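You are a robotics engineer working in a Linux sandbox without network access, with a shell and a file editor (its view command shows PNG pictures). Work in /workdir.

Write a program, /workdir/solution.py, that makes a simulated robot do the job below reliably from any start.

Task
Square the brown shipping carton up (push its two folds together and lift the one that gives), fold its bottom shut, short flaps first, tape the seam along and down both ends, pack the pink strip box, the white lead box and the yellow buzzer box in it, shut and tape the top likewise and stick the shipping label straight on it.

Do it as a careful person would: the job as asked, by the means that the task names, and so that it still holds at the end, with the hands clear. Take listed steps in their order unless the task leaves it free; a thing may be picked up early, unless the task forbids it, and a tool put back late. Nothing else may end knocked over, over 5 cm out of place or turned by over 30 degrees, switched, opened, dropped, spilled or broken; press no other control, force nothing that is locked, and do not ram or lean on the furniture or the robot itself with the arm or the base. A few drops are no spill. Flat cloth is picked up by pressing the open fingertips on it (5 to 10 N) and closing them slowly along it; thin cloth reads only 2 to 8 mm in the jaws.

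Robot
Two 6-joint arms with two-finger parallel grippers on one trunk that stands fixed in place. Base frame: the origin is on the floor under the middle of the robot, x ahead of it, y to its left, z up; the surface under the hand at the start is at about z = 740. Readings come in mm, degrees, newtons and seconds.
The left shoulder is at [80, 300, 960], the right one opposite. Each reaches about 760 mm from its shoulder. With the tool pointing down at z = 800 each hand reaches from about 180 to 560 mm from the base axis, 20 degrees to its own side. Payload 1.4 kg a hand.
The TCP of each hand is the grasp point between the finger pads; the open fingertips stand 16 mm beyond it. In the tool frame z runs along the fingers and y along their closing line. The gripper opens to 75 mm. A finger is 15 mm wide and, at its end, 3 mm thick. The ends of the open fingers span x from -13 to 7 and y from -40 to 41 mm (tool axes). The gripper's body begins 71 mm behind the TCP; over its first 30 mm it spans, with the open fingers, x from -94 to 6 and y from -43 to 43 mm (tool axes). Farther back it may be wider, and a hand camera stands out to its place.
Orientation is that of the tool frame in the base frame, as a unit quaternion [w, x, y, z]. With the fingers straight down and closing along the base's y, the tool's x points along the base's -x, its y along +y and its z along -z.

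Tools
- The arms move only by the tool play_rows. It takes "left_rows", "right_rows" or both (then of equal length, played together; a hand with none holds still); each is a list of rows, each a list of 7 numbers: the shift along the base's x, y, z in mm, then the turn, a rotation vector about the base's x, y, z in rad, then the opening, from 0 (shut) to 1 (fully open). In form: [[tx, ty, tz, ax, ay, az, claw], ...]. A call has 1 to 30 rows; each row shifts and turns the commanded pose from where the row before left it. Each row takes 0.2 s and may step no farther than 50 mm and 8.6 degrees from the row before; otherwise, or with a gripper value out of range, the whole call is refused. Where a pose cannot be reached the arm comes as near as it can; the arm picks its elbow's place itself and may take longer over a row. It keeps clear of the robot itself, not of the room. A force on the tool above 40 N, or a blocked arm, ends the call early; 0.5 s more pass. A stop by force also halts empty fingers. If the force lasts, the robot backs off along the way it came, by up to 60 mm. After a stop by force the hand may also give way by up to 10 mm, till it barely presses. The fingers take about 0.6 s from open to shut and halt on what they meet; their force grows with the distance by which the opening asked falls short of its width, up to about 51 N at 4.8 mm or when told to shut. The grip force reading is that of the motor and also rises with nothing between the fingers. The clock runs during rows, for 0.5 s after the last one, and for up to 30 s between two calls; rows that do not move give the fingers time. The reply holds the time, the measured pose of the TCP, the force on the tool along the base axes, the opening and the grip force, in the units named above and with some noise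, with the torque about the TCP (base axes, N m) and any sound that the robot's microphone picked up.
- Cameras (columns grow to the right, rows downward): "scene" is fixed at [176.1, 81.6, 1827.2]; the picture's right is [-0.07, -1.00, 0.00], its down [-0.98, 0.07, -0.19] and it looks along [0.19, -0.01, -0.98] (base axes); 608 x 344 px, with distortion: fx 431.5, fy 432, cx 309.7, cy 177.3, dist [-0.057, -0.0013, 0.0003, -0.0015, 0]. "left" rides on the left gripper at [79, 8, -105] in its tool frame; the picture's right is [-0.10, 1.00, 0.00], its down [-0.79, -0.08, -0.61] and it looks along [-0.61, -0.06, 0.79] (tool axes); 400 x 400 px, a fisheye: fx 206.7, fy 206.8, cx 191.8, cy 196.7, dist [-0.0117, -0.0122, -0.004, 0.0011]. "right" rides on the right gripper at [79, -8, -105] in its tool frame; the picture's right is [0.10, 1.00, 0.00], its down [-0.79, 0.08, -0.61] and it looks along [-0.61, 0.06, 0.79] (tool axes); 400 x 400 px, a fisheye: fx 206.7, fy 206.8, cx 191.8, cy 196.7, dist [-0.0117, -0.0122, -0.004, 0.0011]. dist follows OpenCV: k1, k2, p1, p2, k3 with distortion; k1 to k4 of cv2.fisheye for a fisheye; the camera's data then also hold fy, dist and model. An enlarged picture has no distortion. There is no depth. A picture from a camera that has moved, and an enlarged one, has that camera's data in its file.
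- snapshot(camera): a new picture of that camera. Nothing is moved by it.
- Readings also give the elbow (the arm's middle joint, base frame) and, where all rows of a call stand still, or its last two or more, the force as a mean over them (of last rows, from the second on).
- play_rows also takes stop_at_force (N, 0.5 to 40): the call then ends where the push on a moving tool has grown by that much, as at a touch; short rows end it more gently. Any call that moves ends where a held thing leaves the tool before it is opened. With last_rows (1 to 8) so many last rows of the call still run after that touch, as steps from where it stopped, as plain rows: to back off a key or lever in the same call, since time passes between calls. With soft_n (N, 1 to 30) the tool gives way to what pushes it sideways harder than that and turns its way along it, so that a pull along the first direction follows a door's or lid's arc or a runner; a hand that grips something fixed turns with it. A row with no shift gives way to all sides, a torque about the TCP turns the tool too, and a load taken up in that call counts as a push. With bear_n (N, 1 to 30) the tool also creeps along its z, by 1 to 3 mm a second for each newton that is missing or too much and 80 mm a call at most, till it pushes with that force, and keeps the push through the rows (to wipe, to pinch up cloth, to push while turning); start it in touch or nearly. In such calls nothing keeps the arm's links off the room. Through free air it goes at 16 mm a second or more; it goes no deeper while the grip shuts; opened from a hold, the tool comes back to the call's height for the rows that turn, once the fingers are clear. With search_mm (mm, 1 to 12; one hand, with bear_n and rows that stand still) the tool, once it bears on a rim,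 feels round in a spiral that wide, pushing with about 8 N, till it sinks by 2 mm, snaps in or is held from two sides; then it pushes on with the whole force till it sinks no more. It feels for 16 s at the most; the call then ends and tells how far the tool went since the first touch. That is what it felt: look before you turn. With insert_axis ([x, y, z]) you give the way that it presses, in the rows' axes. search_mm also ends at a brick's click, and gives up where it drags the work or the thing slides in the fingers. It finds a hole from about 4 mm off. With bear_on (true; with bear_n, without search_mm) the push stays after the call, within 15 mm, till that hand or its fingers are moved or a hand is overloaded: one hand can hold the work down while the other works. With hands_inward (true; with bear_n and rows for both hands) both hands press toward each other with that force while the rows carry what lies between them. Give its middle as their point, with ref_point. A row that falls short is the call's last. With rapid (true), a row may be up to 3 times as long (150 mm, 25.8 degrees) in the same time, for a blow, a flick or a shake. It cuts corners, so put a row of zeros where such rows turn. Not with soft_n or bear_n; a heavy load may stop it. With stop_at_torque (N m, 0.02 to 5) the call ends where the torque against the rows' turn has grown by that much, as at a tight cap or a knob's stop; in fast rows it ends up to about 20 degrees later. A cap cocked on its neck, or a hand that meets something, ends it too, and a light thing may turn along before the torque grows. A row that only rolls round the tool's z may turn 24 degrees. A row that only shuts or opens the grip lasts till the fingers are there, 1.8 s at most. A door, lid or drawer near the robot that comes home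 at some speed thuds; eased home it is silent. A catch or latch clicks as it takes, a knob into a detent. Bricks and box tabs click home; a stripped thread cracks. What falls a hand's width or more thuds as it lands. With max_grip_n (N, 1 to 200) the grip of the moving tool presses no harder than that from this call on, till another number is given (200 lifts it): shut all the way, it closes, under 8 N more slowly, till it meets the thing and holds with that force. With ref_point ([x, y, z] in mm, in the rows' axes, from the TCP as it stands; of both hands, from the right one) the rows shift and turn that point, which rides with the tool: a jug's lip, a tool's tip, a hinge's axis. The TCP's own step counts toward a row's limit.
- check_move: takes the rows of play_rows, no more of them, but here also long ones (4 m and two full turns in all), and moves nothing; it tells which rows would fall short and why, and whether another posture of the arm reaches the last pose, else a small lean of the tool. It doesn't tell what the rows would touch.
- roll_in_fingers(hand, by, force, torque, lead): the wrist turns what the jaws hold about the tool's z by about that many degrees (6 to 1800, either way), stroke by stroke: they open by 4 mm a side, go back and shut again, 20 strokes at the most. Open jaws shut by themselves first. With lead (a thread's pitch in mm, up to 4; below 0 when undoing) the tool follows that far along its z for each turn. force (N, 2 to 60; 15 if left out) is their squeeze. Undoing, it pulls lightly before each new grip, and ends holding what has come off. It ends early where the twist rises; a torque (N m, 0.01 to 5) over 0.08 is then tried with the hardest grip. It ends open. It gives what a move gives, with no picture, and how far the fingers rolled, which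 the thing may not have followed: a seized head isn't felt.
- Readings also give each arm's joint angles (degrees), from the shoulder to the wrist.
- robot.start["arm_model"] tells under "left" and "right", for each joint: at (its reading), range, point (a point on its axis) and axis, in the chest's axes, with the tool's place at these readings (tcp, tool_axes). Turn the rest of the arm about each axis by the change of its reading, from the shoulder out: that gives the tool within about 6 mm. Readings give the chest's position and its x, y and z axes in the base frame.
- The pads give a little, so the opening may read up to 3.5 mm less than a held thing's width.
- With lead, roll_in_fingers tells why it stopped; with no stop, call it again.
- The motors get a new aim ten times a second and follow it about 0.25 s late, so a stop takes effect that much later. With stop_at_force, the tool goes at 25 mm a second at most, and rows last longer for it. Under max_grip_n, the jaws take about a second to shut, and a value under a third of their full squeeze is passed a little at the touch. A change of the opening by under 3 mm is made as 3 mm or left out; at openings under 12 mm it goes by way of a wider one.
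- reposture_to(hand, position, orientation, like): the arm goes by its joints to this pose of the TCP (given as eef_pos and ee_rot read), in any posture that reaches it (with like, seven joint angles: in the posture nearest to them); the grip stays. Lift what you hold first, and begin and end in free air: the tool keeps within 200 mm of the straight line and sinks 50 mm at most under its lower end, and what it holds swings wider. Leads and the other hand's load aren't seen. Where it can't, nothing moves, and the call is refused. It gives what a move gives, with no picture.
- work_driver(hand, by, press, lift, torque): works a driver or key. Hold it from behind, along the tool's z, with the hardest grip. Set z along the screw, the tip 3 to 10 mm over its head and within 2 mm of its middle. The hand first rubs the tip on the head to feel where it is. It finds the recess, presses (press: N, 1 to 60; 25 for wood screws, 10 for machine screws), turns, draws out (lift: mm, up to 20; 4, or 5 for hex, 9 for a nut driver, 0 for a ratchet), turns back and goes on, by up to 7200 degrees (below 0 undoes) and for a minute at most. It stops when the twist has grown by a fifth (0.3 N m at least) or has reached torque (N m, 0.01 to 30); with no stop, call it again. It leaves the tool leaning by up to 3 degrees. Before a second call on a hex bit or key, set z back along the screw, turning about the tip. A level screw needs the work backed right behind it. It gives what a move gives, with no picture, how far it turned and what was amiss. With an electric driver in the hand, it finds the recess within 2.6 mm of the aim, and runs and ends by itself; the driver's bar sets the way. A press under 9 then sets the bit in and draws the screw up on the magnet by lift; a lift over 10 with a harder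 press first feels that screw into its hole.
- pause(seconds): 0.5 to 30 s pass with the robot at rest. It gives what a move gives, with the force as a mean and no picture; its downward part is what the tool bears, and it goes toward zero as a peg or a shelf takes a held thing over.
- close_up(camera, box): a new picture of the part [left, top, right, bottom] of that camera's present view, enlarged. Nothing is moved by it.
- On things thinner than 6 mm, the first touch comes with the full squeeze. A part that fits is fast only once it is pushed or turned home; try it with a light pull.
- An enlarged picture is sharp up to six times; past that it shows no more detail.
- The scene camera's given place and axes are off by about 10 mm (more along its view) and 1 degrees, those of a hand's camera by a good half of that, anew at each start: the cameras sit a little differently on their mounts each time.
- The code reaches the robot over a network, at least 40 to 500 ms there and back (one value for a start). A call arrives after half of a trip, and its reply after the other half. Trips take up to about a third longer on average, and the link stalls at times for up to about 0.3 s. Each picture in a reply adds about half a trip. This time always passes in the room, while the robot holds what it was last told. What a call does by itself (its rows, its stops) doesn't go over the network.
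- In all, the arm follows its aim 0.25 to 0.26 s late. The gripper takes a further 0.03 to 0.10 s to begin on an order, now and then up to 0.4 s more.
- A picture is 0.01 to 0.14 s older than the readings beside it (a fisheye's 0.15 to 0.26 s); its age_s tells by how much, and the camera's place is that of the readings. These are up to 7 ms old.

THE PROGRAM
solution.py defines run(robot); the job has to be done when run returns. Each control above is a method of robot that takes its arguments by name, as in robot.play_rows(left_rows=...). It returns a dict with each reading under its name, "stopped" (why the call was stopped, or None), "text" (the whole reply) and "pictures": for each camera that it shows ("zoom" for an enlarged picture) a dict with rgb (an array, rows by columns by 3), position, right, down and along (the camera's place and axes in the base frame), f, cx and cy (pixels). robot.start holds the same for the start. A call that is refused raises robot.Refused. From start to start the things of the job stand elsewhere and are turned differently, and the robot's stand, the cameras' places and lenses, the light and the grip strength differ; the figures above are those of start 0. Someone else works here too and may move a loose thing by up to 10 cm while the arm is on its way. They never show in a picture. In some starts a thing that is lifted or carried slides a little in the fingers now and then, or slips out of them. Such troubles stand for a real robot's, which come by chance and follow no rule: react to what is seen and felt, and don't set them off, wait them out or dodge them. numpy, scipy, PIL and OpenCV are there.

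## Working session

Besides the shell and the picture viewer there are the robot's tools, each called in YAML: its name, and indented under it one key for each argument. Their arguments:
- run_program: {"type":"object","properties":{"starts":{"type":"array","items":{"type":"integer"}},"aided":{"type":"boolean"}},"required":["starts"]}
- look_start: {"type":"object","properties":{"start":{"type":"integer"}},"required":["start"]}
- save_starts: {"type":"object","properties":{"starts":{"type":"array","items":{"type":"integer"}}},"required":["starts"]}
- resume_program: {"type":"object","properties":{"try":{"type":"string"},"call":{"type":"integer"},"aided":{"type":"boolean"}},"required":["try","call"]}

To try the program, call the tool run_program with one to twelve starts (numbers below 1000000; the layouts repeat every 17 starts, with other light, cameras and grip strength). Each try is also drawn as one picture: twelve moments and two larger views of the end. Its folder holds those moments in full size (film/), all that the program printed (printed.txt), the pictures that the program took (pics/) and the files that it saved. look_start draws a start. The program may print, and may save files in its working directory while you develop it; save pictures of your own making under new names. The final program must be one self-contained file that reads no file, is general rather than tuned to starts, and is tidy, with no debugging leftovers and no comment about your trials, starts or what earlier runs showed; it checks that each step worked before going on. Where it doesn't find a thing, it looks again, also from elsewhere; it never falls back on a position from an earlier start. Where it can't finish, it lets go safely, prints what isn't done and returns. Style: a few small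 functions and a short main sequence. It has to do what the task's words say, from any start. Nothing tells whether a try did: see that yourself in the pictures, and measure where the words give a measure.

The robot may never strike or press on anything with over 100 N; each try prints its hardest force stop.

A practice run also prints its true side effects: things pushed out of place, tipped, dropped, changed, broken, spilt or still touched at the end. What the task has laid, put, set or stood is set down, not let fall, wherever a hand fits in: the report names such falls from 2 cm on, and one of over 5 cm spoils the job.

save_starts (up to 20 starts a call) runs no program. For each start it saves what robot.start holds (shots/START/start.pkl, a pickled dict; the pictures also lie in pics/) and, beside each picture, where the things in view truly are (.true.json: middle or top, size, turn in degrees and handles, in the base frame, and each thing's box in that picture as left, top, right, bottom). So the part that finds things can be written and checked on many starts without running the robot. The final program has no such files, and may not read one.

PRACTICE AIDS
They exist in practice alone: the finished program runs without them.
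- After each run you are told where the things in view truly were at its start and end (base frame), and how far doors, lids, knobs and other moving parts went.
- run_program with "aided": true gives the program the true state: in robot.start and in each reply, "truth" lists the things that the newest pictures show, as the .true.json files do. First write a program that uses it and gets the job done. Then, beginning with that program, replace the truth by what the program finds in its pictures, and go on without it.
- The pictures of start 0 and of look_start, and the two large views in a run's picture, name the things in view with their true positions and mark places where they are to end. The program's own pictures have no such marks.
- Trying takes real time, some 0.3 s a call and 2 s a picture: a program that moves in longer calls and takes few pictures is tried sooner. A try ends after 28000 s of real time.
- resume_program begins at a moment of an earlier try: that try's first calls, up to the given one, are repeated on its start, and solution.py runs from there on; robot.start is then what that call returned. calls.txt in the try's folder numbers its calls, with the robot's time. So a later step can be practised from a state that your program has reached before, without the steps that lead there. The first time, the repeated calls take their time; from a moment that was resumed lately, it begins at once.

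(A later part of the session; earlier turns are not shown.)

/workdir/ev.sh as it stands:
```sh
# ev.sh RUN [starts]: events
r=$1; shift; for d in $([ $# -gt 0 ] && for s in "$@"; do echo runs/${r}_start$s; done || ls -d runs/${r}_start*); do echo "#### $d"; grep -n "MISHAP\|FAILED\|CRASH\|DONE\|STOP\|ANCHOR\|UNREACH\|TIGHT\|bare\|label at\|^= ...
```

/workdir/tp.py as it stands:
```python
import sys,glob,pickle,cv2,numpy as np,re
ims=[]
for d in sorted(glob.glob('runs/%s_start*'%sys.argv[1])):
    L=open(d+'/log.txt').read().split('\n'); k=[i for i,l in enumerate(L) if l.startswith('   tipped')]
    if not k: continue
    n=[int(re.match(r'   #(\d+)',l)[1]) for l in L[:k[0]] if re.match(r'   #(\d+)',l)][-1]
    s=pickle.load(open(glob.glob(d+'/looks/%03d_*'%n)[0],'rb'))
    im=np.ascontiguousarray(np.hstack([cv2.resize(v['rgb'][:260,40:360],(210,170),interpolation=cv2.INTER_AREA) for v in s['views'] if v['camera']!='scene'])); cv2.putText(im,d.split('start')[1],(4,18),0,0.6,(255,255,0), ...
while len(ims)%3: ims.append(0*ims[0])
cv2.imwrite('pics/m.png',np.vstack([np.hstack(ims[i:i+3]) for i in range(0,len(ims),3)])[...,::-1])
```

```bash
cd /workdir && cat fin/rig.py | cut -c1-230 | sed -n 1,269p
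```

```text
from kin import *
from cam import *
from plan import *

JOINT_LAG = vec(0.3, 1.0, 0.9, 0.7, 0.9, 0.6)
JOINT_GIVE = vec(0.06, 0.085, 0.06, 0.42, 0.65, 0.5)
JOINT_SPRING = np.radians(vec(80, 80, 80, 10, 10, 10))
MOST_TRIM = vec(3.5, 3.5, 3.5, 14, 14, 8)
TIP = vec(-3, 0, 16)


class Failed(Exception):
    """A step of the job did not work."""


def check(fine, what):
    if not fine:
        raise Failed(what)


def weight_torques(hand, q):
    """Rough torque (N m) of the arm's own weight about each joint."""
    T, points, directions = chain(hand, q)
    masses = vec(1.3, 0.9, 0.45, 0.35, 0.55, 0.1)
    places = np.vstack([(points[1:4] + points[2:5]) / 2, apply(T, [(-44, 0, -150), (-44, 0, -90), (70, 0, -110)])])
    first = [0, 0, 1, 2, 3, 4]
    moments = np.array([masses[k:] @ (places[k:] - points[j]) for j, k in enumerate(first)])
    return 0.00981 * (moments[:, 0] * directions[:, 1] - moments[:, 1] * directions[:, 0])


class Arm:
    """One arm: its calibration, its aim, the push it keeps up and what was last commanded."""

    def __init__(self, hand, reply):
        self.hand = hand
        self.offset, self.mount = np.zeros(6), np.eye(4)
        self.claw = min(1.0, reply[hand + '_grip_width'] / 75)
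        self.least_width, self.adrift = 0.0, False
        self.carry(None)
        self.read(reply)
        self.rest_here(reply)

    def carry(self, name, grip=np.eye(4), spheres=(), weight=0.0, middle=(0, 0, 0), point=None):
        """Note what the hand holds with this grip: spheres round it, its weight, its middle and its working point."""
        back = inv(grip)
        self.load, self.hold, self.held = name, grip, [(*apply(back, sphere[:3]), sphere[3]) for sphere in spheres]
        self.weight, self.weight_at, self.point = weight, apply(back, middle), TIP if point is None else apply(back, point)

    def rest_here(self, reply):
        """At the start and after a stop, the commanded pose is the measured one."""
        self.sent = read_pose(reply, self.hand)
        self.push, self.lead, self.trim = np.zeros(3), np.zeros(6), np.zeros(6)
        self.aim = self.at()

    def read(self, reply):
        self.q, self.width = read_joints(reply, self.hand), reply[self.hand + '_grip_width']
        self.force = np.array(reply[self.hand + '_wrist_force'])  #D

    def error(self, q):
        return self.offset + JOINT_GIVE * weight_torques(self.hand, q)

    def strain(self):
        """Degrees by which the joints trail their command beyond friction."""
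        trail = joints_for(self.hand, self.sent)[0] - self.q
        return trail - np.clip(trail, -JOINT_LAG, JOINT_LAG)

    def at(self):
        """Where the tool truly is."""
        return chain(self.hand, self.q + self.error(self.q) - JOINT_GIVE * JOINT_SPRING * self.strain())[0]

    def motor_joints(self, T):
        q = joints_for(self.hand, T)[0]
        return q - self.error(q)

    def margin(self, T):
        q, free = joints_for(self.hand, T)
        q = q - self.offset
        return min((q - JOINT_LOW).min(), (JOINT_HIGH - q).min()) + min(0.0, free + 2)

    def comfort(self, T):
        """Like margin, but it also shuns a nearly straight elbow, which is weak and ill calibrated."""
        return min(self.margin(T), (joints_for(self.hand, T)[0][2] - 34) / 2)

    def effort(self, q, push):
        """Extra joint angles that make the tool push with this force and bear its load."""
        T, points, directions = chain(self.hand, q)
        moments = np.cross(apply(T, self.point) - points, push) + np.cross(apply(T, self.weight_at) - points, self.weight * Z)
        return (moments * directions).sum(1) / 1000 * (1 / JOINT_SPRING + JOINT_GIVE)

    def command(self, T, push):
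        """The pose to command, led a little so that joint friction does not leave the tool behind."""
        q = self.motor_joints(T)
        self.lead = np.clip(self.lead + np.clip(4 * (q - self.motor_joints(self.aim)), -1.2, 1.2), -JOINT_LAG, JOINT_LAG)
        self.aim, self.push = T, push
        return self.pose_for(q + self.lead + self.trim + self.effort(q, push))

    def pose_for(self, q):
        return chain(self.hand, np.clip(q, JOINT_LOW + 0.7, JOINT_HIGH - 0.7))[0]

    def row(self, T):
        step = np.r_[T[:3, 3] - self.sent[:3, 3], rotvec(T[:3, :3] @ self.sent[:3, :3].T), self.claw]
        self.sent, self.least_width = T, 0.0 if self.claw else self.least_width
        return step.tolist()


class Rig:
    def __init__(self, robot):
        self.robot, self.reply = robot, robot.start
        self.mishaps = (Failed, ValueError, IndexError, robot.Refused)
        self.arms = {hand: Arm(hand, robot.start) for hand in SIDE}
        self.blocks, self.things, self.scene_shift = {}, {}, np.eye(4)
        self.moved = self.corners_bent = False
        self.scene = self.edge = self.wall = self.carton = self.last_seen = self.gun_home = None

    def take(self, reply):
        self.reply = reply
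        for arm in self.arms.values():
            arm.read(reply)

    def send(self, commands, restarts=300, **options):
        """Play commanded poses, one a row; steps that are too long for a row are split. Tells whether nothing stopped them."""
        check(restarts > 0, 'an arm cannot get any farther')
        fine = {h: [self.arms[h].sent] for h in commands}
        for goals in zip(*commands.values()):
            starts = [poses[-1] for poses in fine.values()]
            parts = int(max(max(gap(a, b) / vec(48, 8.3)) for a, b in zip(starts, goals))) + 1
            for poses, a, b in zip(fine.values(), starts, goals):
                poses += [blend(a, b, (k + 1) / parts) for k in range(parts)]
        for i in range(1, len(poses), 30):
            self.take(self.robot.play_rows(**{h + '_rows': [self.arms[h].row(T) for T in fine[h][i:i + 30]] for h in fine}, **options))
            stop, self.moved = self.reply['stopped'] or '', True
            short = re.findall(r'(left|right) hand out of reach.*?row (\d+).*?short by ([\d.]+)', self.reply['text'])
            slipped = [h for h, arm in self.arms.items() if arm.width < arm.least_width]
            log('STOP', stop, short, slipped) if stop or short or slipped else 0  #D
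            if 'left the tool' in stop and not slipped:
                row = min(i + int(re.search(r'row (\d+)', stop)[1]), len(poses) - 1)
                rest = {h: fine[h][row:] if h in fine else [arm.sent] * (len(poses) - row) for h, arm in self.arms.items()}
                for h, arm in self.arms.items():
                    arm.sent = read_pose(self.reply, h)
                return self.send(rest, restarts - 1, **options)
            for arm in self.arms.values() if stop else ():
                arm.rest_here(self.reply)
            check(not slipped, 'something slipped out of the fingers')
            if stop:
                return False
            if short:
                row = i + int(short[0][1])
                for h in fine:
                    self.arms[h].sent = fine[h][row - 1]
                for h, _, missing in short:
                    before, aim = fine[h][row - 2:row]
                    self.arms[h].sent, self.arms[h].adrift = blend(aim, before, min(1, float(missing) / max(1, gap(aim, before)[0]))), True
                    if row == len(poses) and float(missing) > 12:
                        self.arms[h].aim = self.arms[h].at()
                return row < len(poses) and self.send({h: fine[h][row:] for h in fine}, restarts - 5, **options)
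        return True

    def anchor(self, hand):
        """After a row that fell short the commanded pose is not known; this sets it anew, in free air."""
        arm = self.arms[hand]
        x, y, z, w = Rotation.from_matrix(arm.sent[:3, :3]).as_quat()
        with suppress(self.robot.Refused):
            self.take(self.robot.reposture_to(hand=hand, position=arm.sent[:3, 3].tolist(), orientation=[w, x, y, z], like=list(self.reply[hand + '_joint angles'])))
            arm.adrift = False
        log('ANCHOR', hand, arm.adrift, joints_for(hand, arm.sent)[0] - arm.q, self.reply['text'][:200])  #D

    def move(self, paths, claw=None, push=None, speed=100.0, spin=25.0, rest=0, **options):
        """Both hands pass their poses together, at mm and degrees a second at most, and build up a push."""
        size = max(len(p) if isinstance(p, list) else 1 for p in paths.values())

        def spread(first, values):
            values = [first] + (values if isinstance(values, list) else [values])
            return values + values[-1:] * (size + 1 - len(values))
        pushes = {h: spread(self.arms[h].push, (push or {}).get(h, self.arms[h].push)) for h in paths}
        paths = {h: spread(self.arms[h].aim, p) for h, p in paths.items()}
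        seconds = [max(max(*(gap(paths[h][k], paths[h][k + 1]) / vec(speed, spin)),
                           np.linalg.norm(pushes[h][k + 1] - pushes[h][k]) / 20, 1e-4) for h in paths) for k in range(size)]
        clock = np.r_[0, np.cumsum(seconds)]
        marks = np.interp(np.linspace(0, clock[-1], int(np.ceil(clock[-1] / 0.2)) + 1)[1:], clock, np.arange(size + 1))
        marks = [(min(int(m), size - 1), m - min(int(m), size - 1)) for m in list(marks) + [size] * rest]
        commands = {}
        for h, p in paths.items():
            arm, f = self.arms[h], pushes[h]
            arm.claw = (claw or {}).get(h, arm.claw)
            poses = [blend(p[k], p[k + 1], s) for k, s in marks]
            worst = min(poses, key=arm.margin)
            log('UNREACHABLE', h, worst[:3, 3], joints_for(h, worst)) if arm.margin(worst) < 0 else 0  #D
            check(arm.margin(worst) > min(0, arm.margin(arm.aim)) - 9, 'the %s hand cannot reach its place' % h)
            commands[h] = [arm.command(T, f[k] + s * (f[k + 1] - f[k])) for T, (k, s) in zip(poses, marks)]
        return self.send(commands, **options)

    def room(self, hand, skip=()):
        """A function that tells how far spheres of this arm keep from everything known."""
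        other = self.arms['left' if hand == 'right' else 'right']
        others = whole_arm(other.hand, other.aim, other.width, other.held)
        blocks = FIXED + [b for name, b in self.blocks.items() if name not in skip]
        return lambda spheres: clearance(spheres, blocks, others)

    def travel(self, hand, goal, claw=None, speed=170, spin=35):
        """A planned move through free air."""
        arm = self.arms[hand]
        width = max(arm.width, 75 * (claw or 0))
        way, free = plan_path(joints_for(hand, arm.aim)[0], joints_for(hand, goal)[0], lambda q: balls(hand, q, width, arm.held), self.room(hand))
        log('TIGHT', hand, free, goal[:3, 3]) if free < 0 else 0  #D
        check(free > -25, 'the %s hand finds no free way' % hand)
        if self.move({hand: [chain(hand, q)[0] for q in way]}, None if claw is None else {hand: claw}, speed=speed, spin=spin) and arm.adrift:
            self.anchor(hand)

    def settle(self, *hands, within=2.0, tries=3):
        """Small corrections in free air until the tools are at their aims."""
        for _ in range(tries):
            commands = {}
            for h in hands:
                arm = self.arms[h]
                if np.linalg.norm(apply(arm.at(), arm.point) - apply(arm.aim, arm.point)) > within:
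                    goal = arm.motor_joints(arm.aim)
                    held = arm.trim + arm.effort(goal, arm.push)
                    miss, pull = goal - arm.q, joints_for(h, arm.sent)[0] - held - arm.q
                    way = np.sign(miss)
                    lead = way * np.clip(way * pull, 0.7 * JOINT_LAG, 3 * JOINT_LAG)
                    arm.lead = np.where(np.abs(miss) > 0.15, lead, pull - miss)
                    commands[h] = [arm.pose_for(goal + arm.lead + held)]
            if not commands:
                break
            self.send(commands)

    def firm(self, paths, push=None, bearing=None, limit=1.0, **options):
        """Like move, but after each pose the command is led by what the tools lag, except along a bearing direction."""
        for goals in zip(*paths.values()):
            if not self.move(dict(zip(paths, goals)), push=push, **options):
                return False
            for h in paths:
                arm, free = self.arms[h], (bearing or {}).get(h, np.zeros(3))
                off = apply(arm.at(), arm.point) - apply(arm.aim, arm.point)
                miss = arm.motor_joints(shifted(arm.aim, free * (free @ off))) - arm.q
                arm.trim = np.clip(arm.trim + 0.8 * (miss - np.clip(miss, -0.3, 0.3)), -limit * MOST_TRIM, limit * MOST_TRIM)
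        return True

    def relax(self, *hands):
        for h in hands:
            self.arms[h].trim = np.zeros(6)

    def grip(self, claw, **options):
        for h, opening in claw.items():
            self.arms[h].claw = opening
        return self.send({h: [self.arms[h].sent] for h in claw}, **options)

    def look(self, camera, box=None, wait=True):
        """A picture with the camera's corrected pose; a hand's camera first comes to rest."""
        if wait and self.moved and camera in self.arms:
            self.take(self.robot.pause(seconds=0.5))
            self.moved = False
        if box is None:
            reply = self.robot.snapshot(camera=camera)
        else:
            reply = self.robot.close_up(camera=camera, box=[int(b) for b in box])
        view = View(reply['pictures'][camera if box is None else 'zoom'])
        view.camera, view.given = camera, view.T
        view.arms = {h: copy.copy(arm) for h, arm in self.arms.items()}
        view.truth, view.time = reply.get('truth'), self.reply['time']  #D
        self.correct(view)
        return view

    def correct(self, view):
        if view.camera in view.arms:
            arm = view.arms[view.camera]
            view.T = arm.at() @ inv(chain(arm.hand, arm.q)[0]) @ view.given @ arm.mount
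        else:
            view.T = self.scene_shift @ view.given
```

run_program:
  starts: [3019,3026,143,3506,4000,4001,4002,4003]
  aided: true

```text
start 3019: the program ran to its end; ended at 1476 s after 1176 calls; force stops 0; side effects: none; picture: runs/153_start3019/film.png
truly, at the start (base frame, mm): brown shipping carton middle [445.0, 8.0, 742.0], turned -76.0 degrees; pink strip box middle [524.0, 225.0, 758.0], turned -31.0 degrees; brown shipping carton inside top [401.0, -2.0, 818.0], turned -76.0 degrees; white lead box middle [431.0, 377.0, 759.0], turned -73.0 degrees; yellow buzzer box middle [580.0, 341.0, 757.0], turned -178.0 degrees; shipping label middle [695.0, -282.0, 815.0], turned -94.0 degrees; brown shipping carton left bottom flap middle [354.0, 23.0, 748.0], turned to 0.0 degrees (shut 90.0, open 0.0); brown shipping carton front bottom flap middle [358.0, -12.0, 742.0], turned to 0.0 degrees (shut 90.0, open 0.0); brown shipping carton back bottom flap middle [394.0, -158.0, 751.0], turned to 0.0 degrees (shut 90.0, open 0.0); brown shipping carton left wall middle [436.0, 43.0, 748.0], turned to 2.0 degrees (shut 90.0, open 0.0); brown shipping carton right bottom flap middle [406.0, -191.0, 744.0], turned to -0.0 degrees (shut 90.0, open 0.0); brown shipping carton back wall middle [480.0, -137.0, 751.0], turned to 178.0 degrees (shut 90.0, open 0.0); brown shipping carton right wall middle [488.0, -172.0, 744.0], turned to 2.0 degrees (shut 90.0, open 0.0); brown shipping carton left top flap middle [519.0, 63.0, 748.0], turned to 0.0 degrees (shut 90.0, open 0.0); brown shipping carton front top flap middle [531.0, 29.0, 742.0], turned to 0.0 degrees (shut 90.0, open 0.0); brown shipping carton back top flap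 middle [566.0, -116.0, 751.0], turned to 0.0 degrees (shut 90.0, open 0.0)
truly, at the end (base frame, mm): brown shipping carton middle [449.0, -43.0, 792.0], turned -45.0 degrees; shipping label middle [695.0, -282.0, 815.0], turned -94.0 degrees; brown shipping carton back top flap middle [371.0, -129.0, 843.0], turned to 89.7 degrees (shut 90.0, open 0.0); red tape gun middle [435.0, -444.0, 769.0], turned 28.0 degrees; brown shipping carton right top flap middle [447.0, -153.0, 839.0], turned to 89.9 degrees (shut 90.0, open 0.0); brown shipping carton back wall middle [344.0, -156.0, 792.0], turned to 92.5 degrees (shut 90.0, open 0.0); brown shipping carton right wall middle [475.0, -179.0, 792.0], turned to 87.5 degrees (shut 90.0, open 0.0); brown shipping carton front top flap middle [422.0, -70.0, 843.0], turned to 90.3 degrees (shut 90.0, open 0.0); brown shipping carton left top flap middle [346.0, -46.0, 839.0], turned to 89.9 degrees (shut 90.0, open 0.0); brown shipping carton left wall middle [318.0, -20.0, 792.0], turned to 87.5 degrees (shut 90.0, open 0.0)
truly, parts that move: brown shipping carton left bottom flap turns from 90 (shut) to 0 (open) degrees: 0 at the start, 0 to 114 on the way, 89.7 at the end; brown shipping carton front bottom flap turns from 90 (shut) to 0 (open) degrees: 0 at the start, -1.8 to 90.3 on the way, 89.9 at the end; brown shipping carton back bottom flap turns from 90 (shut) to 0 (open) degrees: 0 at the start, -7.3 to 90.3 on the way, 90 at the end; brown shipping carton left wall turns from 90 (shut) to 0 (open) degrees: 2 at the start, 2 to 116.5 on the way, 87.5 at the end; brown shipping carton right bottom flap turns from 90 (shut) to 0 (open) degrees: -0 at the start, -0 to 118.9 on the way, 89.7 at the end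; brown shipping carton back wall turns from 90 (shut) to 0 (open) degrees: 178 at the start, 63.5 to 178 on the way, 92.5 at the end; brown shipping carton right wall turns from 90 (shut) to 0 (open) degrees: 2 at the start, 2 to 116.5 on the way, 87.5 at the end; brown shipping carton left top flap turns from 90 (shut) to 0 (open) degrees: 0 at the start, -1.5 to 122.8 on the way, 89.9 at the end

start 3026: the program ran to its end; ended at 1344 s after 1218 calls; force stops 0; side effects: none; picture: runs/153_start3026/film.png
truly, at the start (base frame, mm): brown shipping carton middle [392.0, 86.0, 742.0], turned -87.0 degrees; pink strip box middle [420.0, 270.0, 758.0], turned 171.0 degrees; brown shipping carton inside top [348.0, 84.0, 818.0], turned -87.0 degrees; white lead box middle [317.0, 406.0, 759.0], turned -175.0 degrees; yellow buzzer box middle [477.0, 471.0, 757.0], turned 65.0 degrees; shipping label middle [613.0, -229.0, 815.0], turned -101.0 degrees; brown shipping carton back bottom flap middle [311.0, -68.0, 751.0], turned to 0.0 degrees (shut 90.0, open 0.0); brown shipping carton back wall middle [400.0, -64.0, 751.0], turned to 178.0 degrees (shut 90.0, open 0.0); brown shipping carton front bottom flap middle [303.0, 81.0, 742.0], turned to 0.0 degrees (shut 90.0, open 0.0); brown shipping carton left bottom flap middle [306.0, 117.0, 748.0], turned to 0.0 degrees (shut 90.0, open 0.0); brown shipping carton left wall middle [390.0, 121.0, 748.0], turned to 2.0 degrees (shut 90.0, open 0.0); brown shipping carton back top flap middle [489.0, -59.0, 751.0], turned to 0.0 degrees (shut 90.0, open 0.0); brown shipping carton front top flap middle [481.0, 91.0, 742.0], turned to 0.0 degrees (shut 90.0, open 0.0); brown shipping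 carton left top flap middle [475.0, 126.0, 748.0], turned to 0.0 degrees (shut 90.0, open 0.0)
truly, at the end (base frame, mm): brown shipping carton middle [480.0, 36.0, 792.0], turned -87.0 degrees; shipping label middle [371.0, 25.0, 845.0], turned 3.0 degrees; brown shipping carton left top flap middle [401.0, 103.0, 839.0], turned to 89.7 degrees (shut 90.0, open 0.0); brown shipping carton left wall middle [397.0, 141.0, 792.0], turned to 87.4 degrees (shut 90.0, open 0.0); brown shipping carton right top flap middle [405.0, -44.0, 839.0], turned to 89.7 degrees (shut 90.0, open 0.0); brown shipping carton right wall middle [409.0, -82.0, 792.0], turned to 87.4 degrees (shut 90.0, open 0.0); red tape gun middle [541.0, -391.0, 769.0], turned -10.0 degrees; brown shipping carton back top flap middle [365.0, 24.0, 843.0], turned to 90.0 degrees (shut 90.0, open 0.0); brown shipping carton front top flap middle [442.0, 34.0, 843.0], turned to 90.0 degrees (shut 90.0, open 0.0); label feeder middle [638.0, -234.0, 777.0], turned -101.0 degrees; brown shipping carton back wall middle [327.0, 22.0, 792.0], turned to 92.6 degrees (shut 90.0, open 0.0)
truly, parts that move: brown shipping carton back bottom flap turns from 90 (shut) to 0 (open) degrees: 0 at the start, -7.1 to 90.3 on the way, 90 at the end; brown shipping carton back wall turns from 90 (shut) to 0 (open) degrees: 178 at the start, 60.5 to 178 on the way, 92.6 at the end; brown shipping carton front bottom flap turns from 90 (shut) to 0 (open) degrees: 0 at the start, -3.3 to 90.3 on the way, 90 at the end; brown shipping carton left bottom flap turns from 90 (shut) to 0 (open) degrees: 0 at the start, 0 to 106.2 on the way, 89.7 at the end; brown shipping carton left wall turns from 90 (shut) to 0 (open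) degrees: 2 at the start, 2 to 119.5 on the way, 87.4 at the end; brown shipping carton back top flap turns from 90 (shut) to 0 (open) degrees: 0 at the start, -4.1 to 90.3 on the way, 90 at the end; brown shipping carton front top flap turns from 90 (shut) to 0 (open) degrees: 0 at the start, -7.7 to 90.3 on the way, 90 at the end; brown shipping carton left top flap turns from 90 (shut) to 0 (open) degrees: 0 at the start, -0.6 to 124.9 on the way, 89.7 at the end

start 143: the program ran to its end; ended at 1469 s after 1245 calls; force stops 0; side effects: none; picture: runs/153_start143/film.png
truly, at the start (base frame, mm): pink strip box middle [428.0, 331.0, 758.0], turned -49.0 degrees; brown shipping carton inside top [259.0, 68.0, 818.0], turned -70.0 degrees; white lead box middle [260.0, 283.0, 759.0], turned -154.0 degrees; yellow buzzer box middle [570.0, -63.0, 757.0], turned -151.0 degrees; shipping label middle [524.0, -335.0, 815.0], turned -85.0 degrees; brown shipping carton left top flap middle [368.0, 146.0, 748.0], turned to 0.0 degrees (shut 90.0, open 0.0); brown shipping carton left wall middle [288.0, 116.0, 748.0], turned to 2.0 degrees (shut 90.0, open 0.0); brown shipping carton front top flap middle [384.0, 114.0, 742.0], turned to 0.0 degrees (shut 90.0, open 0.0); red tape gun middle [381.0, -492.0, 769.0], turned 3.0 degrees; brown shipping carton left bottom flap middle [209.0, 87.0, 748.0], turned to 0.0 degrees (shut 90.0, open 0.0); brown shipping carton front bottom flap middle [217.0, 53.0, 742.0], turned to 0.0 degrees (shut 90.0, open 0.0); brown shipping carton back top flap middle [436.0, -26.0, 751.0], turned to 0.0 degrees (shut 90.0, open 0.0); brown shipping carton back wall middle [353.0, -57.0, 751.0], turned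 to 178.0 degrees (shut 90.0, open 0.0); label feeder middle [550.0, -333.0, 777.0], turned -85.0 degrees; brown shipping carton back bottom flap middle [269.0, -88.0, 751.0], turned to 0.0 degrees (shut 90.0, open 0.0); brown shipping carton right bottom flap middle [285.0, -119.0, 744.0], turned to -0.0 degrees (shut 90.0, open 0.0)
truly, at the end (base frame, mm): brown shipping carton middle [484.0, 18.0, 792.0], turned -89.0 degrees; shipping label middle [377.0, 18.0, 845.0], turned 0.0 degrees; red tape gun middle [381.0, -495.0, 769.0], turned 3.0 degrees; brown shipping carton left top flap middle [408.0, 88.0, 839.0], turned to 89.7 degrees (shut 90.0, open 0.0); brown shipping carton left wall middle [406.0, 126.0, 792.0], turned to 87.5 degrees (shut 90.0, open 0.0); label feeder middle [549.0, -333.0, 777.0], turned -85.0 degrees; brown shipping carton right top flap middle [407.0, -60.0, 839.0], turned to 89.7 degrees (shut 90.0, open 0.0); brown shipping carton right wall middle [409.0, -98.0, 792.0], turned to 87.5 degrees (shut 90.0, open 0.0); brown shipping carton back top flap middle [369.0, 10.0, 843.0], turned to 90.1 degrees (shut 90.0, open 0.0); brown shipping carton front top flap middle [446.0, 18.0, 843.0], turned to 90.1 degrees (shut 90.0, open 0.0); brown shipping carton back wall middle [331.0, 10.0, 792.0], turned to 92.5 degrees (shut 90.0, open 0.0)
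truly, parts that move: brown shipping carton left top flap turns from 90 (shut) to 0 (open) degrees: 0 at the start, -0.1 to 124.2 on the way, 89.7 at the end; brown shipping carton left wall turns from 90 (shut) to 0 (open) degrees: 2 at the start, 2 to 117.6 on the way, 87.5 at the end; brown shipping carton front top flap turns from 90 (shut) to 0 (open) degrees: 0 at the start, -7.4 to 90.3 on the way, 90.1 at the end; brown shipping carton left bottom flap turns from 90 (shut) to 0 (open) degrees: 0 at the start, 0 to 109.3 on the way, 89.7 at the end; brown shipping carton front bottom flap turns from 90 (shut) to 0 (open) degrees: 0 at the start, -1.7 to 90.3 on the way, 90 at the end; brown shipping carton back top flap turns from 90 (shut) to 0 (open) degrees: 0 at the start, -3.1 to 90.3 on the way, 90.1 at the end; brown shipping carton back wall turns from 90 (shut) to 0 (open) degrees: 178 at the start, 62.4 to 178 on the way, 92.5 at the end; brown shipping carton back bottom flap turns from 90 (shut) to 0 (open) degrees: 0 at the start, -6.9 to 90.3 on the way, 90 at the end

start 3506: the program ran to its end; ended at 1602 s after 1173 calls; force stops 0; side effects: none; picture: runs/153_start3506/film.png
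truly, at the start (base frame, mm): brown shipping carton middle [352.0, -39.0, 742.0], turned -93.0 degrees; pink strip box middle [332.0, 260.0, 758.0], turned -99.0 degrees; brown shipping carton inside top [307.0, -36.0, 818.0], turned -93.0 degrees; white lead box middle [472.0, 308.0, 759.0], turned -8.0 degrees; yellow buzzer box middle [512.0, 147.0, 757.0], turned 146.0 degrees; shipping label middle [500.0, -328.0, 815.0], turned -99.0 degrees; brown shipping carton left wall middle [354.0, -4.0, 748.0], turned to 2.0 degrees (shut 90.0, open 0.0); brown shipping carton front bottom flap middle [263.0, -34.0, 742.0], turned to 0.0 degrees (shut 90.0, open 0.0); brown shipping carton left bottom flap middle [269.0, 1.0, 748.0], turned to 0.0 degrees (shut 90.0, open 0.0); brown shipping carton back wall middle [343.0, -189.0, 751.0], turned to 178.0 degrees (shut 90.0, open 0.0); brown shipping carton back bottom flap middle [254.0, -184.0, 751.0], turned to 0.0 degrees (shut 90.0, open 0.0); brown shipping carton front top flap middle [440.0, -44.0, 742.0], turned to 0.0 degrees (shut 90.0, open 0.0); brown shipping carton left top flap middle [438.0, -9.0, 748.0], turned to 0.0 degrees (shut 90.0, open 0.0); brown shipping carton back top flap middle [432.0, -194.0, 751.0], turned to 0.0 degrees (shut 90.0, open 0.0); label feeder middle [525.0, -332.0, 777.0], turned -99.0 degrees
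truly, at the end (base frame, mm): brown shipping carton middle [490.0, 5.0, 792.0], turned -88.0 degrees; shipping label middle [382.0, 1.0, 845.0], turned 0.0 degrees; label feeder middle [525.0, -332.0, 777.0], turned -99.0 degrees; brown shipping carton right top flap middle [414.0, -74.0, 839.0], turned to 89.7 degrees (shut 90.0, open 0.0); brown shipping carton right wall middle [417.0, -112.0, 792.0], turned to 87.5 degrees (shut 90.0, open 0.0); brown shipping carton left top flap middle [413.0, 73.0, 839.0], turned to 89.7 degrees (shut 90.0, open 0.0); brown shipping carton left wall middle [410.0, 111.0, 792.0], turned to 87.5 degrees (shut 90.0, open 0.0); red tape gun middle [542.0, -470.0, 769.0], turned 6.0 degrees; brown shipping carton back top flap middle [375.0, -5.0, 843.0], turned to 90.0 degrees (shut 90.0, open 0.0); brown shipping carton back wall middle [337.0, -6.0, 792.0], turned to 92.5 degrees (shut 90.0, open 0.0); brown shipping carton front top flap middle [452.0, 4.0, 843.0], turned to 90.0 degrees (shut 90.0, open 0.0)
truly, parts that move: brown shipping carton left wall turns from 90 (shut) to 0 (open) degrees: 2 at the start, 2 to 118.9 on the way, 87.5 at the end; brown shipping carton front bottom flap turns from 90 (shut) to 0 (open) degrees: 0 at the start, -1.5 to 90.3 on the way, 90 at the end; brown shipping carton left bottom flap turns from 90 (shut) to 0 (open) degrees: 0 at the start, 0 to 108.7 on the way, 89.7 at the end; brown shipping carton back wall turns from 90 (shut) to 0 (open) degrees: 178 at the start, 61.1 to 178 on the way, 92.5 at the end; brown shipping carton back bottom flap turns from 90 (shut) to 0 (open) degrees: 0 at the start, -5.9 to 90.3 on the way, 90 at the end; brown shipping carton front top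 flap turns from 90 (shut) to 0 (open) degrees: 0 at the start, -7.1 to 90.3 on the way, 90 at the end; brown shipping carton left top flap turns from 90 (shut) to 0 (open) degrees: 0 at the start, -2.7 to 125 on the way, 89.7 at the end; brown shipping carton back top flap turns from 90 (shut) to 0 (open) degrees: 0 at the start, -1.6 to 90.3 on the way, 90 at the end

start 4000: the program ran to its end; ended at 1506 s after 1167 calls; force stops 0; side effects: none; picture: runs/153_start4000/film.png
truly, at the start (base frame, mm): pink strip box middle [435.0, 65.0, 758.0], turned 8.0 degrees; brown shipping carton inside top [352.0, -106.0, 818.0], turned -99.0 degrees; white lead box middle [459.0, 279.0, 759.0], turned 76.0 degrees; yellow buzzer box middle [647.0, 211.0, 757.0], turned -174.0 degrees; shipping label middle [565.0, -440.0, 815.0], turned -95.0 degrees; brown shipping carton front bottom flap middle [308.0, -99.0, 742.0], turned to 0.0 degrees (shut 90.0, open 0.0); brown shipping carton left bottom flap middle [317.0, -65.0, 748.0], turned to 0.0 degrees (shut 90.0, open 0.0); brown shipping carton back bottom flap middle [285.0, -248.0, 751.0], turned to 0.0 degrees (shut 90.0, open 0.0); brown shipping carton left wall middle [401.0, -78.0, 748.0], turned to 2.0 degrees (shut 90.0, open 0.0); brown shipping carton back wall middle [373.0, -261.0, 751.0], turned to 178.0 degrees (shut 90.0, open 0.0); brown shipping carton front top flap middle [484.0, -126.0, 742.0], turned to 0.0 degrees (shut 90.0, open 0.0); brown shipping carton left top flap middle [485.0, -91.0, 748.0], turned to 0.0 degrees (shut 90.0, open 0.0); brown shipping carton back top flap middle [461.0, -274.0, 751.0], turned to 0.0 degrees (shut 90.0, open 0.0);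 leaflet middle [729.0, -122.0, 873.0], turned -95.0 degrees
truly, at the end (base frame, mm): brown shipping carton middle [503.0, 9.0, 792.0], turned -87.0 degrees; shipping label middle [395.0, 3.0, 845.0], turned 2.0 degrees; brown shipping carton right top flap middle [428.0, -72.0, 839.0], turned to 89.7 degrees (shut 90.0, open 0.0); brown shipping carton right wall middle [431.0, -110.0, 792.0], turned to 87.4 degrees (shut 90.0, open 0.0); brown shipping carton left top flap middle [425.0, 76.0, 839.0], turned to 89.7 degrees (shut 90.0, open 0.0); brown shipping carton left wall middle [421.0, 114.0, 792.0], turned to 87.4 degrees (shut 90.0, open 0.0); label feeder middle [591.0, -442.0, 777.0], turned -95.0 degrees; brown shipping carton back top flap middle [388.0, -3.0, 843.0], turned to 90.0 degrees (shut 90.0, open 0.0); brown shipping carton back wall middle [350.0, -5.0, 792.0], turned to 92.6 degrees (shut 90.0, open 0.0); brown shipping carton front top flap middle [465.0, 7.0, 843.0], turned to 90.0 degrees (shut 90.0, open 0.0); red tape gun middle [537.0, -606.0, 769.0], turned 14.0 degrees
truly, parts that move: brown shipping carton front bottom flap turns from 90 (shut) to 0 (open) degrees: 0 at the start, -2.4 to 90.3 on the way, 90 at the end; brown shipping carton left bottom flap turns from 90 (shut) to 0 (open) degrees: 0 at the start, 0 to 120.9 on the way, 89.7 at the end; brown shipping carton back bottom flap turns from 90 (shut) to 0 (open) degrees: 0 at the start, -7.4 to 90.3 on the way, 90 at the end; brown shipping carton left wall turns from 90 (shut) to 0 (open) degrees: 2 at the start, 2 to 120.2 on the way, 87.4 at the end; brown shipping carton back wall turns from 90 (shut) to 0 (open) degrees: 178 at the start, 59.8 to 178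 on the way, 92.6 at the end; brown shipping carton front top flap turns from 90 (shut) to 0 (open) degrees: 0 at the start, -7.4 to 90.3 on the way, 90 at the end; brown shipping carton left top flap turns from 90 (shut) to 0 (open) degrees: 0 at the start, -1.5 to 125.9 on the way, 89.7 at the end; brown shipping carton back top flap turns from 90 (shut) to 0 (open) degrees: 0 at the start, -1.5 to 90.3 on the way, 90 at the end

start 4001: the program ran to its end; ended at 1479 s after 1181 calls; force stops 0; side effects: none; picture: runs/153_start4001/film.png
truly, at the start (base frame, mm): pink strip box middle [410.0, 195.0, 758.0], turned -4.0 degrees; brown shipping carton inside top [455.0, 20.0, 818.0], turned -102.0 degrees; white lead box middle [444.0, 337.0, 759.0], turned -58.0 degrees; yellow buzzer box middle [650.0, 171.0, 757.0], turned -48.0 degrees; shipping label middle [605.0, -350.0, 815.0], turned -90.0 degrees; brown shipping carton back bottom flap middle [380.0, -117.0, 751.0], turned to 0.0 degrees (shut 90.0, open 0.0); brown shipping carton back wall middle [467.0, -136.0, 751.0], turned to 178.0 degrees (shut 90.0, open 0.0); brown shipping carton front bottom flap middle [411.0, 29.0, 742.0], turned to 0.0 degrees (shut 90.0, open 0.0); brown shipping carton left bottom flap middle [422.0, 63.0, 748.0], turned to 0.0 degrees (shut 90.0, open 0.0); brown shipping carton back top flap middle [554.0, -154.0, 751.0], turned to 0.0 degrees (shut 90.0, open 0.0); brown shipping carton left wall middle [505.0, 45.0, 748.0], turned to 2.0 degrees (shut 90.0, open 0.0); brown shipping carton front top flap middle [585.0, -8.0, 742.0], turned to 0.0 degrees (shut 90.0, open 0.0); brown shipping carton left top flap middle [589.0,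 28.0, 748.0], turned to 0.0 degrees (shut 90.0, open 0.0); label feeder middle [631.0, -350.0, 777.0], turned -90.0 degrees; red tape gun middle [494.0, -476.0, 769.0], turned 10.0 degrees
truly, at the end (base frame, mm): brown shipping carton middle [496.0, 18.0, 792.0], turned -84.0 degrees; shipping label middle [385.0, 4.0, 845.0], turned 6.0 degrees; brown shipping carton right top flap middle [426.0, -66.0, 839.0], turned to 89.7 degrees (shut 90.0, open 0.0); red tape gun middle [495.0, -479.0, 769.0], turned 11.0 degrees; brown shipping carton right wall middle [431.0, -104.0, 792.0], turned to 87.5 degrees (shut 90.0, open 0.0); brown shipping carton left top flap middle [414.0, 81.0, 839.0], turned to 89.7 degrees (shut 90.0, open 0.0); brown shipping carton left wall middle [409.0, 119.0, 792.0], turned to 87.5 degrees (shut 90.0, open 0.0); brown shipping carton back top flap middle [382.0, 0.0, 843.0], turned to 90.0 degrees (shut 90.0, open 0.0); label feeder middle [631.0, -350.0, 777.0], turned -90.0 degrees; brown shipping carton back wall middle [344.0, -3.0, 792.0], turned to 92.5 degrees (shut 90.0, open 0.0); brown shipping carton front top flap middle [458.0, 14.0, 843.0], turned to 90.0 degrees (shut 90.0, open 0.0)
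truly, parts that move: brown shipping carton back bottom flap turns from 90 (shut) to 0 (open) degrees: 0 at the start, -4 to 90.3 on the way, 90 at the end; brown shipping carton back wall turns from 90 (shut) to 0 (open) degrees: 178 at the start, 61.4 to 178 on the way, 92.5 at the end; brown shipping carton front bottom flap turns from 90 (shut) to 0 (open) degrees: 0 at the start, -1.6 to 90.3 on the way, 90 at the end; brown shipping carton left bottom flap turns from 90 (shut) to 0 (open) degrees: 0 at the start, 0 to 110.7 on the way, 89.7 at the end; brown shipping carton back top flap turns from 90 (shut) to 0 (open) degrees: 0 at the start, -2.6 to 90.3 on the way, 90 at the end; brown shipping carton left wall turns from 90 (shut) to 0 (open) degrees: 2 at the start, 2 to 118.6 on the way, 87.5 at the end; brown shipping carton front top flap turns from 90 (shut) to 0 (open) degrees: 0 at the start, -7.7 to 90.3 on the way, 90 at the end; brown shipping carton left top flap turns from 90 (shut) to 0 (open) degrees: 0 at the start, -1.5 to 123.7 on the way, 89.7 at the end

start 4002: the program ran to its end; ended at 1439 s after 1261 calls; force stops 0; side effects: none; picture: runs/153_start4002/film.png
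truly, at the start (base frame, mm): brown shipping carton middle [300.0, 84.0, 742.0], turned -70.0 degrees; pink strip box middle [428.0, 331.0, 758.0], turned -49.0 degrees; brown shipping carton inside top [259.0, 68.0, 818.0], turned -70.0 degrees; white lead box middle [260.0, 283.0, 759.0], turned -154.0 degrees; yellow buzzer box middle [570.0, -63.0, 757.0], turned -151.0 degrees; shipping label middle [524.0, -335.0, 815.0], turned -85.0 degrees; brown shipping carton left top flap middle [368.0, 146.0, 748.0], turned to 0.0 degrees (shut 90.0, open 0.0); brown shipping carton left wall middle [288.0, 116.0, 748.0], turned to 2.0 degrees (shut 90.0, open 0.0); red tape gun middle [381.0, -492.0, 769.0], turned 3.0 degrees; brown shipping carton front top flap middle [384.0, 114.0, 742.0], turned to 0.0 degrees (shut 90.0, open 0.0); brown shipping carton left bottom flap middle [209.0, 87.0, 748.0], turned to 0.0 degrees (shut 90.0, open 0.0); brown shipping carton front bottom flap middle [217.0, 53.0, 742.0], turned to 0.0 degrees (shut 90.0, open 0.0); label feeder middle [550.0, -333.0, 777.0], turned -85.0 degrees; brown shipping carton back top flap middle [436.0, -26.0, 751.0], turned to 0.0 degrees (shut 90.0, open 0.0); brown shipping carton back wall middle [353.0, -57.0, 751.0], turned to 178.0 degrees (shut 90.0, open 0.0); brown shipping carton right bottom flap middle [285.0, -119.0, 744.0], turned to -0.0 degrees (shut 90.0, open 0.0)
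truly, at the end (base frame, mm): brown shipping carton middle [497.0, -3.0, 792.0], turned -90.0 degrees; shipping label middle [391.0, 3.0, 845.0], turned 0.0 degrees; red tape gun middle [384.0, -490.0, 769.0], turned 3.0 degrees; brown shipping carton right top flap middle [419.0, -80.0, 839.0], turned to 89.7 degrees (shut 90.0, open 0.0); brown shipping carton right wall middle [420.0, -118.0, 792.0], turned to 87.5 degrees (shut 90.0, open 0.0); label feeder middle [550.0, -333.0, 777.0], turned -85.0 degrees; brown shipping carton left top flap middle [422.0, 68.0, 839.0], turned to 89.7 degrees (shut 90.0, open 0.0); brown shipping carton left wall middle [421.0, 106.0, 792.0], turned to 87.5 degrees (shut 90.0, open 0.0); brown shipping carton back top flap middle [382.0, -9.0, 843.0], turned to 90.0 degrees (shut 90.0, open 0.0); brown shipping carton back wall middle [344.0, -9.0, 792.0], turned to 92.5 degrees (shut 90.0, open 0.0); brown shipping carton front top flap middle [459.0, -3.0, 843.0], turned to 90.0 degrees (shut 90.0, open 0.0)
truly, parts that move: brown shipping carton left top flap turns from 90 (shut) to 0 (open) degrees: 0 at the start, -1.4 to 124.4 on the way, 89.7 at the end; brown shipping carton left wall turns from 90 (shut) to 0 (open) degrees: 2 at the start, 2 to 118.6 on the way, 87.5 at the end; brown shipping carton front top flap turns from 90 (shut) to 0 (open) degrees: 0 at the start, -7.4 to 90.3 on the way, 90 at the end; brown shipping carton left bottom flap turns from 90 (shut) to 0 (open) degrees: 0 at the start, 0 to 120.7 on the way, 89.7 at the end; brown shipping carton front bottom flap turns from 90 (shut) to 0 (open) degrees: 0 at the start, -1.9 to 90.3 on the way, 90 at the end; brown shipping carton back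 top flap turns from 90 (shut) to 0 (open) degrees: 0 at the start, -1.5 to 90.3 on the way, 90 at the end; brown shipping carton back wall turns from 90 (shut) to 0 (open) degrees: 178 at the start, 61.4 to 178 on the way, 92.5 at the end; brown shipping carton right bottom flap turns from 90 (shut) to 0 (open) degrees: -0 at the start, -0 to 124.1 on the way, 89.7 at the end

start 4003: the program ran to its end; ended at 1510 s after 1307 calls; force stops 0; side effects: none; picture: runs/153_start4003/film.png
truly, at the start (base frame, mm): pink strip box middle [443.0, 120.0, 758.0], turned -47.0 degrees; brown shipping carton inside top [451.0, -77.0, 818.0], turned -121.0 degrees; white lead box middle [483.0, 330.0, 759.0], turned 63.0 degrees; yellow buzzer box middle [647.0, 233.0, 757.0], turned 43.0 degrees; shipping label middle [688.0, -386.0, 815.0], turned -82.0 degrees; brown shipping carton back bottom flap middle [337.0, -183.0, 751.0], turned to 0.0 degrees (shut 90.0, open 0.0); brown shipping carton right bottom flap middle [322.0, -216.0, 744.0], turned to -0.0 degrees (shut 90.0, open 0.0); brown shipping carton back wall middle [413.0, -228.0, 751.0], turned to 178.0 degrees (shut 90.0, open 0.0); brown shipping carton front bottom flap middle [413.0, -54.0, 742.0], turned to 0.0 degrees (shut 90.0, open 0.0); brown shipping carton left bottom flap middle [434.0, -26.0, 748.0], turned to 0.0 degrees (shut 90.0, open 0.0); brown shipping carton back top flap middle [490.0, -274.0, 751.0], turned to 0.0 degrees (shut 90.0, open 0.0); brown shipping carton left wall middle [507.0, -69.0, 748.0], turned to 2.0 degrees (shut 90.0, open 0.0); brown shipping carton front top flap middle [566.0, -144.0, 742.0], turned to 0.0 degrees (shut 90.0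, open 0.0); brown shipping carton left top flap middle [581.0, -112.0, 748.0], turned to 0.0 degrees (shut 90.0, open 0.0)
truly, at the end (base frame, mm): brown shipping carton middle [493.0, 24.0, 792.0], turned -89.0 degrees; shipping label middle [384.0, 23.0, 845.0], turned 0.0 degrees; brown shipping carton left top flap middle [416.0, 93.0, 839.0], turned to 89.8 degrees (shut 90.0, open 0.0); brown shipping carton left wall middle [414.0, 131.0, 792.0], turned to 87.5 degrees (shut 90.0, open 0.0); red tape gun middle [485.0, -484.0, 769.0], turned -1.0 degrees; brown shipping carton right top flap middle [416.0, -54.0, 839.0], turned to 89.8 degrees (shut 90.0, open 0.0); brown shipping carton right wall middle [418.0, -92.0, 792.0], turned to 87.5 degrees (shut 90.0, open 0.0); brown shipping carton back top flap middle [378.0, 16.0, 843.0], turned to 90.1 degrees (shut 90.0, open 0.0); brown shipping carton front top flap middle [455.0, 24.0, 843.0], turned to 90.0 degrees (shut 90.0, open 0.0); brown shipping carton back wall middle [339.0, 15.0, 792.0], turned to 92.5 degrees (shut 90.0, open 0.0)
truly, parts that move: brown shipping carton back bottom flap turns from 90 (shut) to 0 (open) degrees: 0 at the start, -7.2 to 90.3 on the way, 90 at the end; brown shipping carton right bottom flap turns from 90 (shut) to 0 (open) degrees: -0 at the start, -0 to 118.7 on the way, 89.7 at the end; brown shipping carton back wall turns from 90 (shut) to 0 (open) degrees: 178 at the start, 62.4 to 178 on the way, 92.5 at the end; brown shipping carton front bottom flap turns from 90 (shut) to 0 (open) degrees: 0 at the start, -1.6 to 90.3 on the way, 90 at the end; brown shipping carton left bottom flap turns from 90 (shut) to 0 (open) degrees: 0 at the start,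 -0.1 to 113.6 on the way, 89.7 at the end; brown shipping carton back top flap turns from 90 (shut) to 0 (open) degrees: 0 at the start, -1.5 to 90.3 on the way, 90.1 at the end; brown shipping carton left wall turns from 90 (shut) to 0 (open) degrees: 2 at the start, 2 to 117.6 on the way, 87.5 at the end; brown shipping carton front top flap turns from 90 (shut) to 0 (open) degrees: 0 at the start, -7.3 to 90.3 on the way, 90 at the end
```

```bash
cd /workdir && N=8 bash ev.sh 153 | cut -c1-200; grep -h "bare" runs/153_start*/log.txt | cut -c1-60 | tr '\n' ';'; python3 tp.py 153 >/dev/null
```

```text
#### runs/153_start143
[4] 143:STOP gun slid [ 7.  -0.  -0.4] 1.0
[9] 266:STOP row 9 (right hand): the held thing left the tool [] []
[11] 329:STOP row 4 (right hand): the held thing left the tool [] []
[11] 353:    label at (([ -2.5, -31. ]), (-177.8669089520055))
[12] 355:DONE t1469
#### runs/153_start3019
[9] 270:    bare [(32), (0), (0)]
[9] 271:MISHAP the tape does not cover the seam and both its ends call 965 
[9] 295:MISHAP the long flaps are not held shut call 1031 
[9] 345:FAILED the long flaps are not held shut call 1176
#### runs/153_start3026
[6] 176:STOP row 3 (left hand): the held thing left the tool [] ['left']
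[6] 177:MISHAP something slipped out of the fingers call 680 
[9] 261:STOP row 4 (right hand): the held thing left the tool [] []
[9] 296:STOP row 1 (right hand): the held thing left the tool [] []
[11] 319:STOP row 4 (right hand): the held thing left the tool [] []
[11] 343:    label at (([  3.7, -34. ]), (-177.5333128533684))
[12] 345:DONE t1344
#### runs/153_start3506
[9] 293:STOP row 3 (right hand): the held thing left the tool [] []
[11] 332:    label at (([ -2.2, -31. ]), (176.62564957251575))
[12] 334:DONE t1602
#### runs/153_start4000
[9] 246:STOP row 10 (right hand): the held thing left the tool [] []
[11] 334:    label at (([ -2.9, -30.9]), (-178.5993908649508))
[12] 336:DONE t1506
#### runs/153_start4001
[5] 168:UNREACHABLE left [419.8 155.3 935.7] (([  0.9,  40.6,  82.6,  84.8, -75.6,  93.2]), (3.1836338311671994))
[11] 331:    label at (([ -0.8, -34. ]), (179.9725178327518))
[12] 333:DONE t1479
#### runs/153_start4002
[9] 293:STOP gun slid [  2.3  -0.  -21.4] 5.2
[9] 305:STOP row 1 (right hand): the held thing left the tool [] []
[9] 306:STOP row 2 (right hand): the held thing left the tool [] []
[11] 355:    label at (([ -7.8, -31. ]), (177.31490623329307))
[12] 357:DONE t1439
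#### runs/153_start4003
[1] 19:STOP row 18 (left hand): the held thing left the tool [] ['left']
[1] 20:MISHAP something slipped out of the fingers call 105 
[6] 225:STOP row 1 (left hand): the held thing left the tool [] ['left']
[6] 226:MISHAP something slipped out of the fingers call 779 
[6] 240:STOP row 3 (left hand): the held thing left the tool [] ['left']
[6] 241:MISHAP something slipped out of the fingers call 812 
[9] 312:STOP row 1 (right hand): the held thing left the tool [] []
[11] 367:STOP row 3 (right hand): the held thing left the tool [] []
    bare [np.int64(0), np.int64(0), np.int64(0)];    bare [np.int64(0), np.int64(0), np.int64(0)];    bare [np.int64(0), np.int64(0), np.int64(0)];    bare [np.int64(32), np.int64(0), np.int64(0)];    bare [np.int64(0), np.int64(0), np.int64(0)];    bare [np.int64(0), np.int64(0), np.int64(0)];    bare [np.int64(0), np.int64(0), np.int64(0)];    bare [np.int64(0), np.int64(0), np.int64(0)];    bare [np.int64(0), np.int64(0), np.int64(0)];    bare [np.int64(0), np.int64(0), np.int64(0)];    bare [np.int64(0), np.int64(0), np.int64(0)];    bare [np.int64(0), np.int64(0), np.int64(0)];    bare [np.int64(0), np.int64(0), np.int64(0)];    bare [np.int64(0), np.int64(0), np.int64(0)];    bare [np.int64(0), np.int64(0), np.int64(0)];    bare [np.int64(0), np.int64(0), np.int64(0)];
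```

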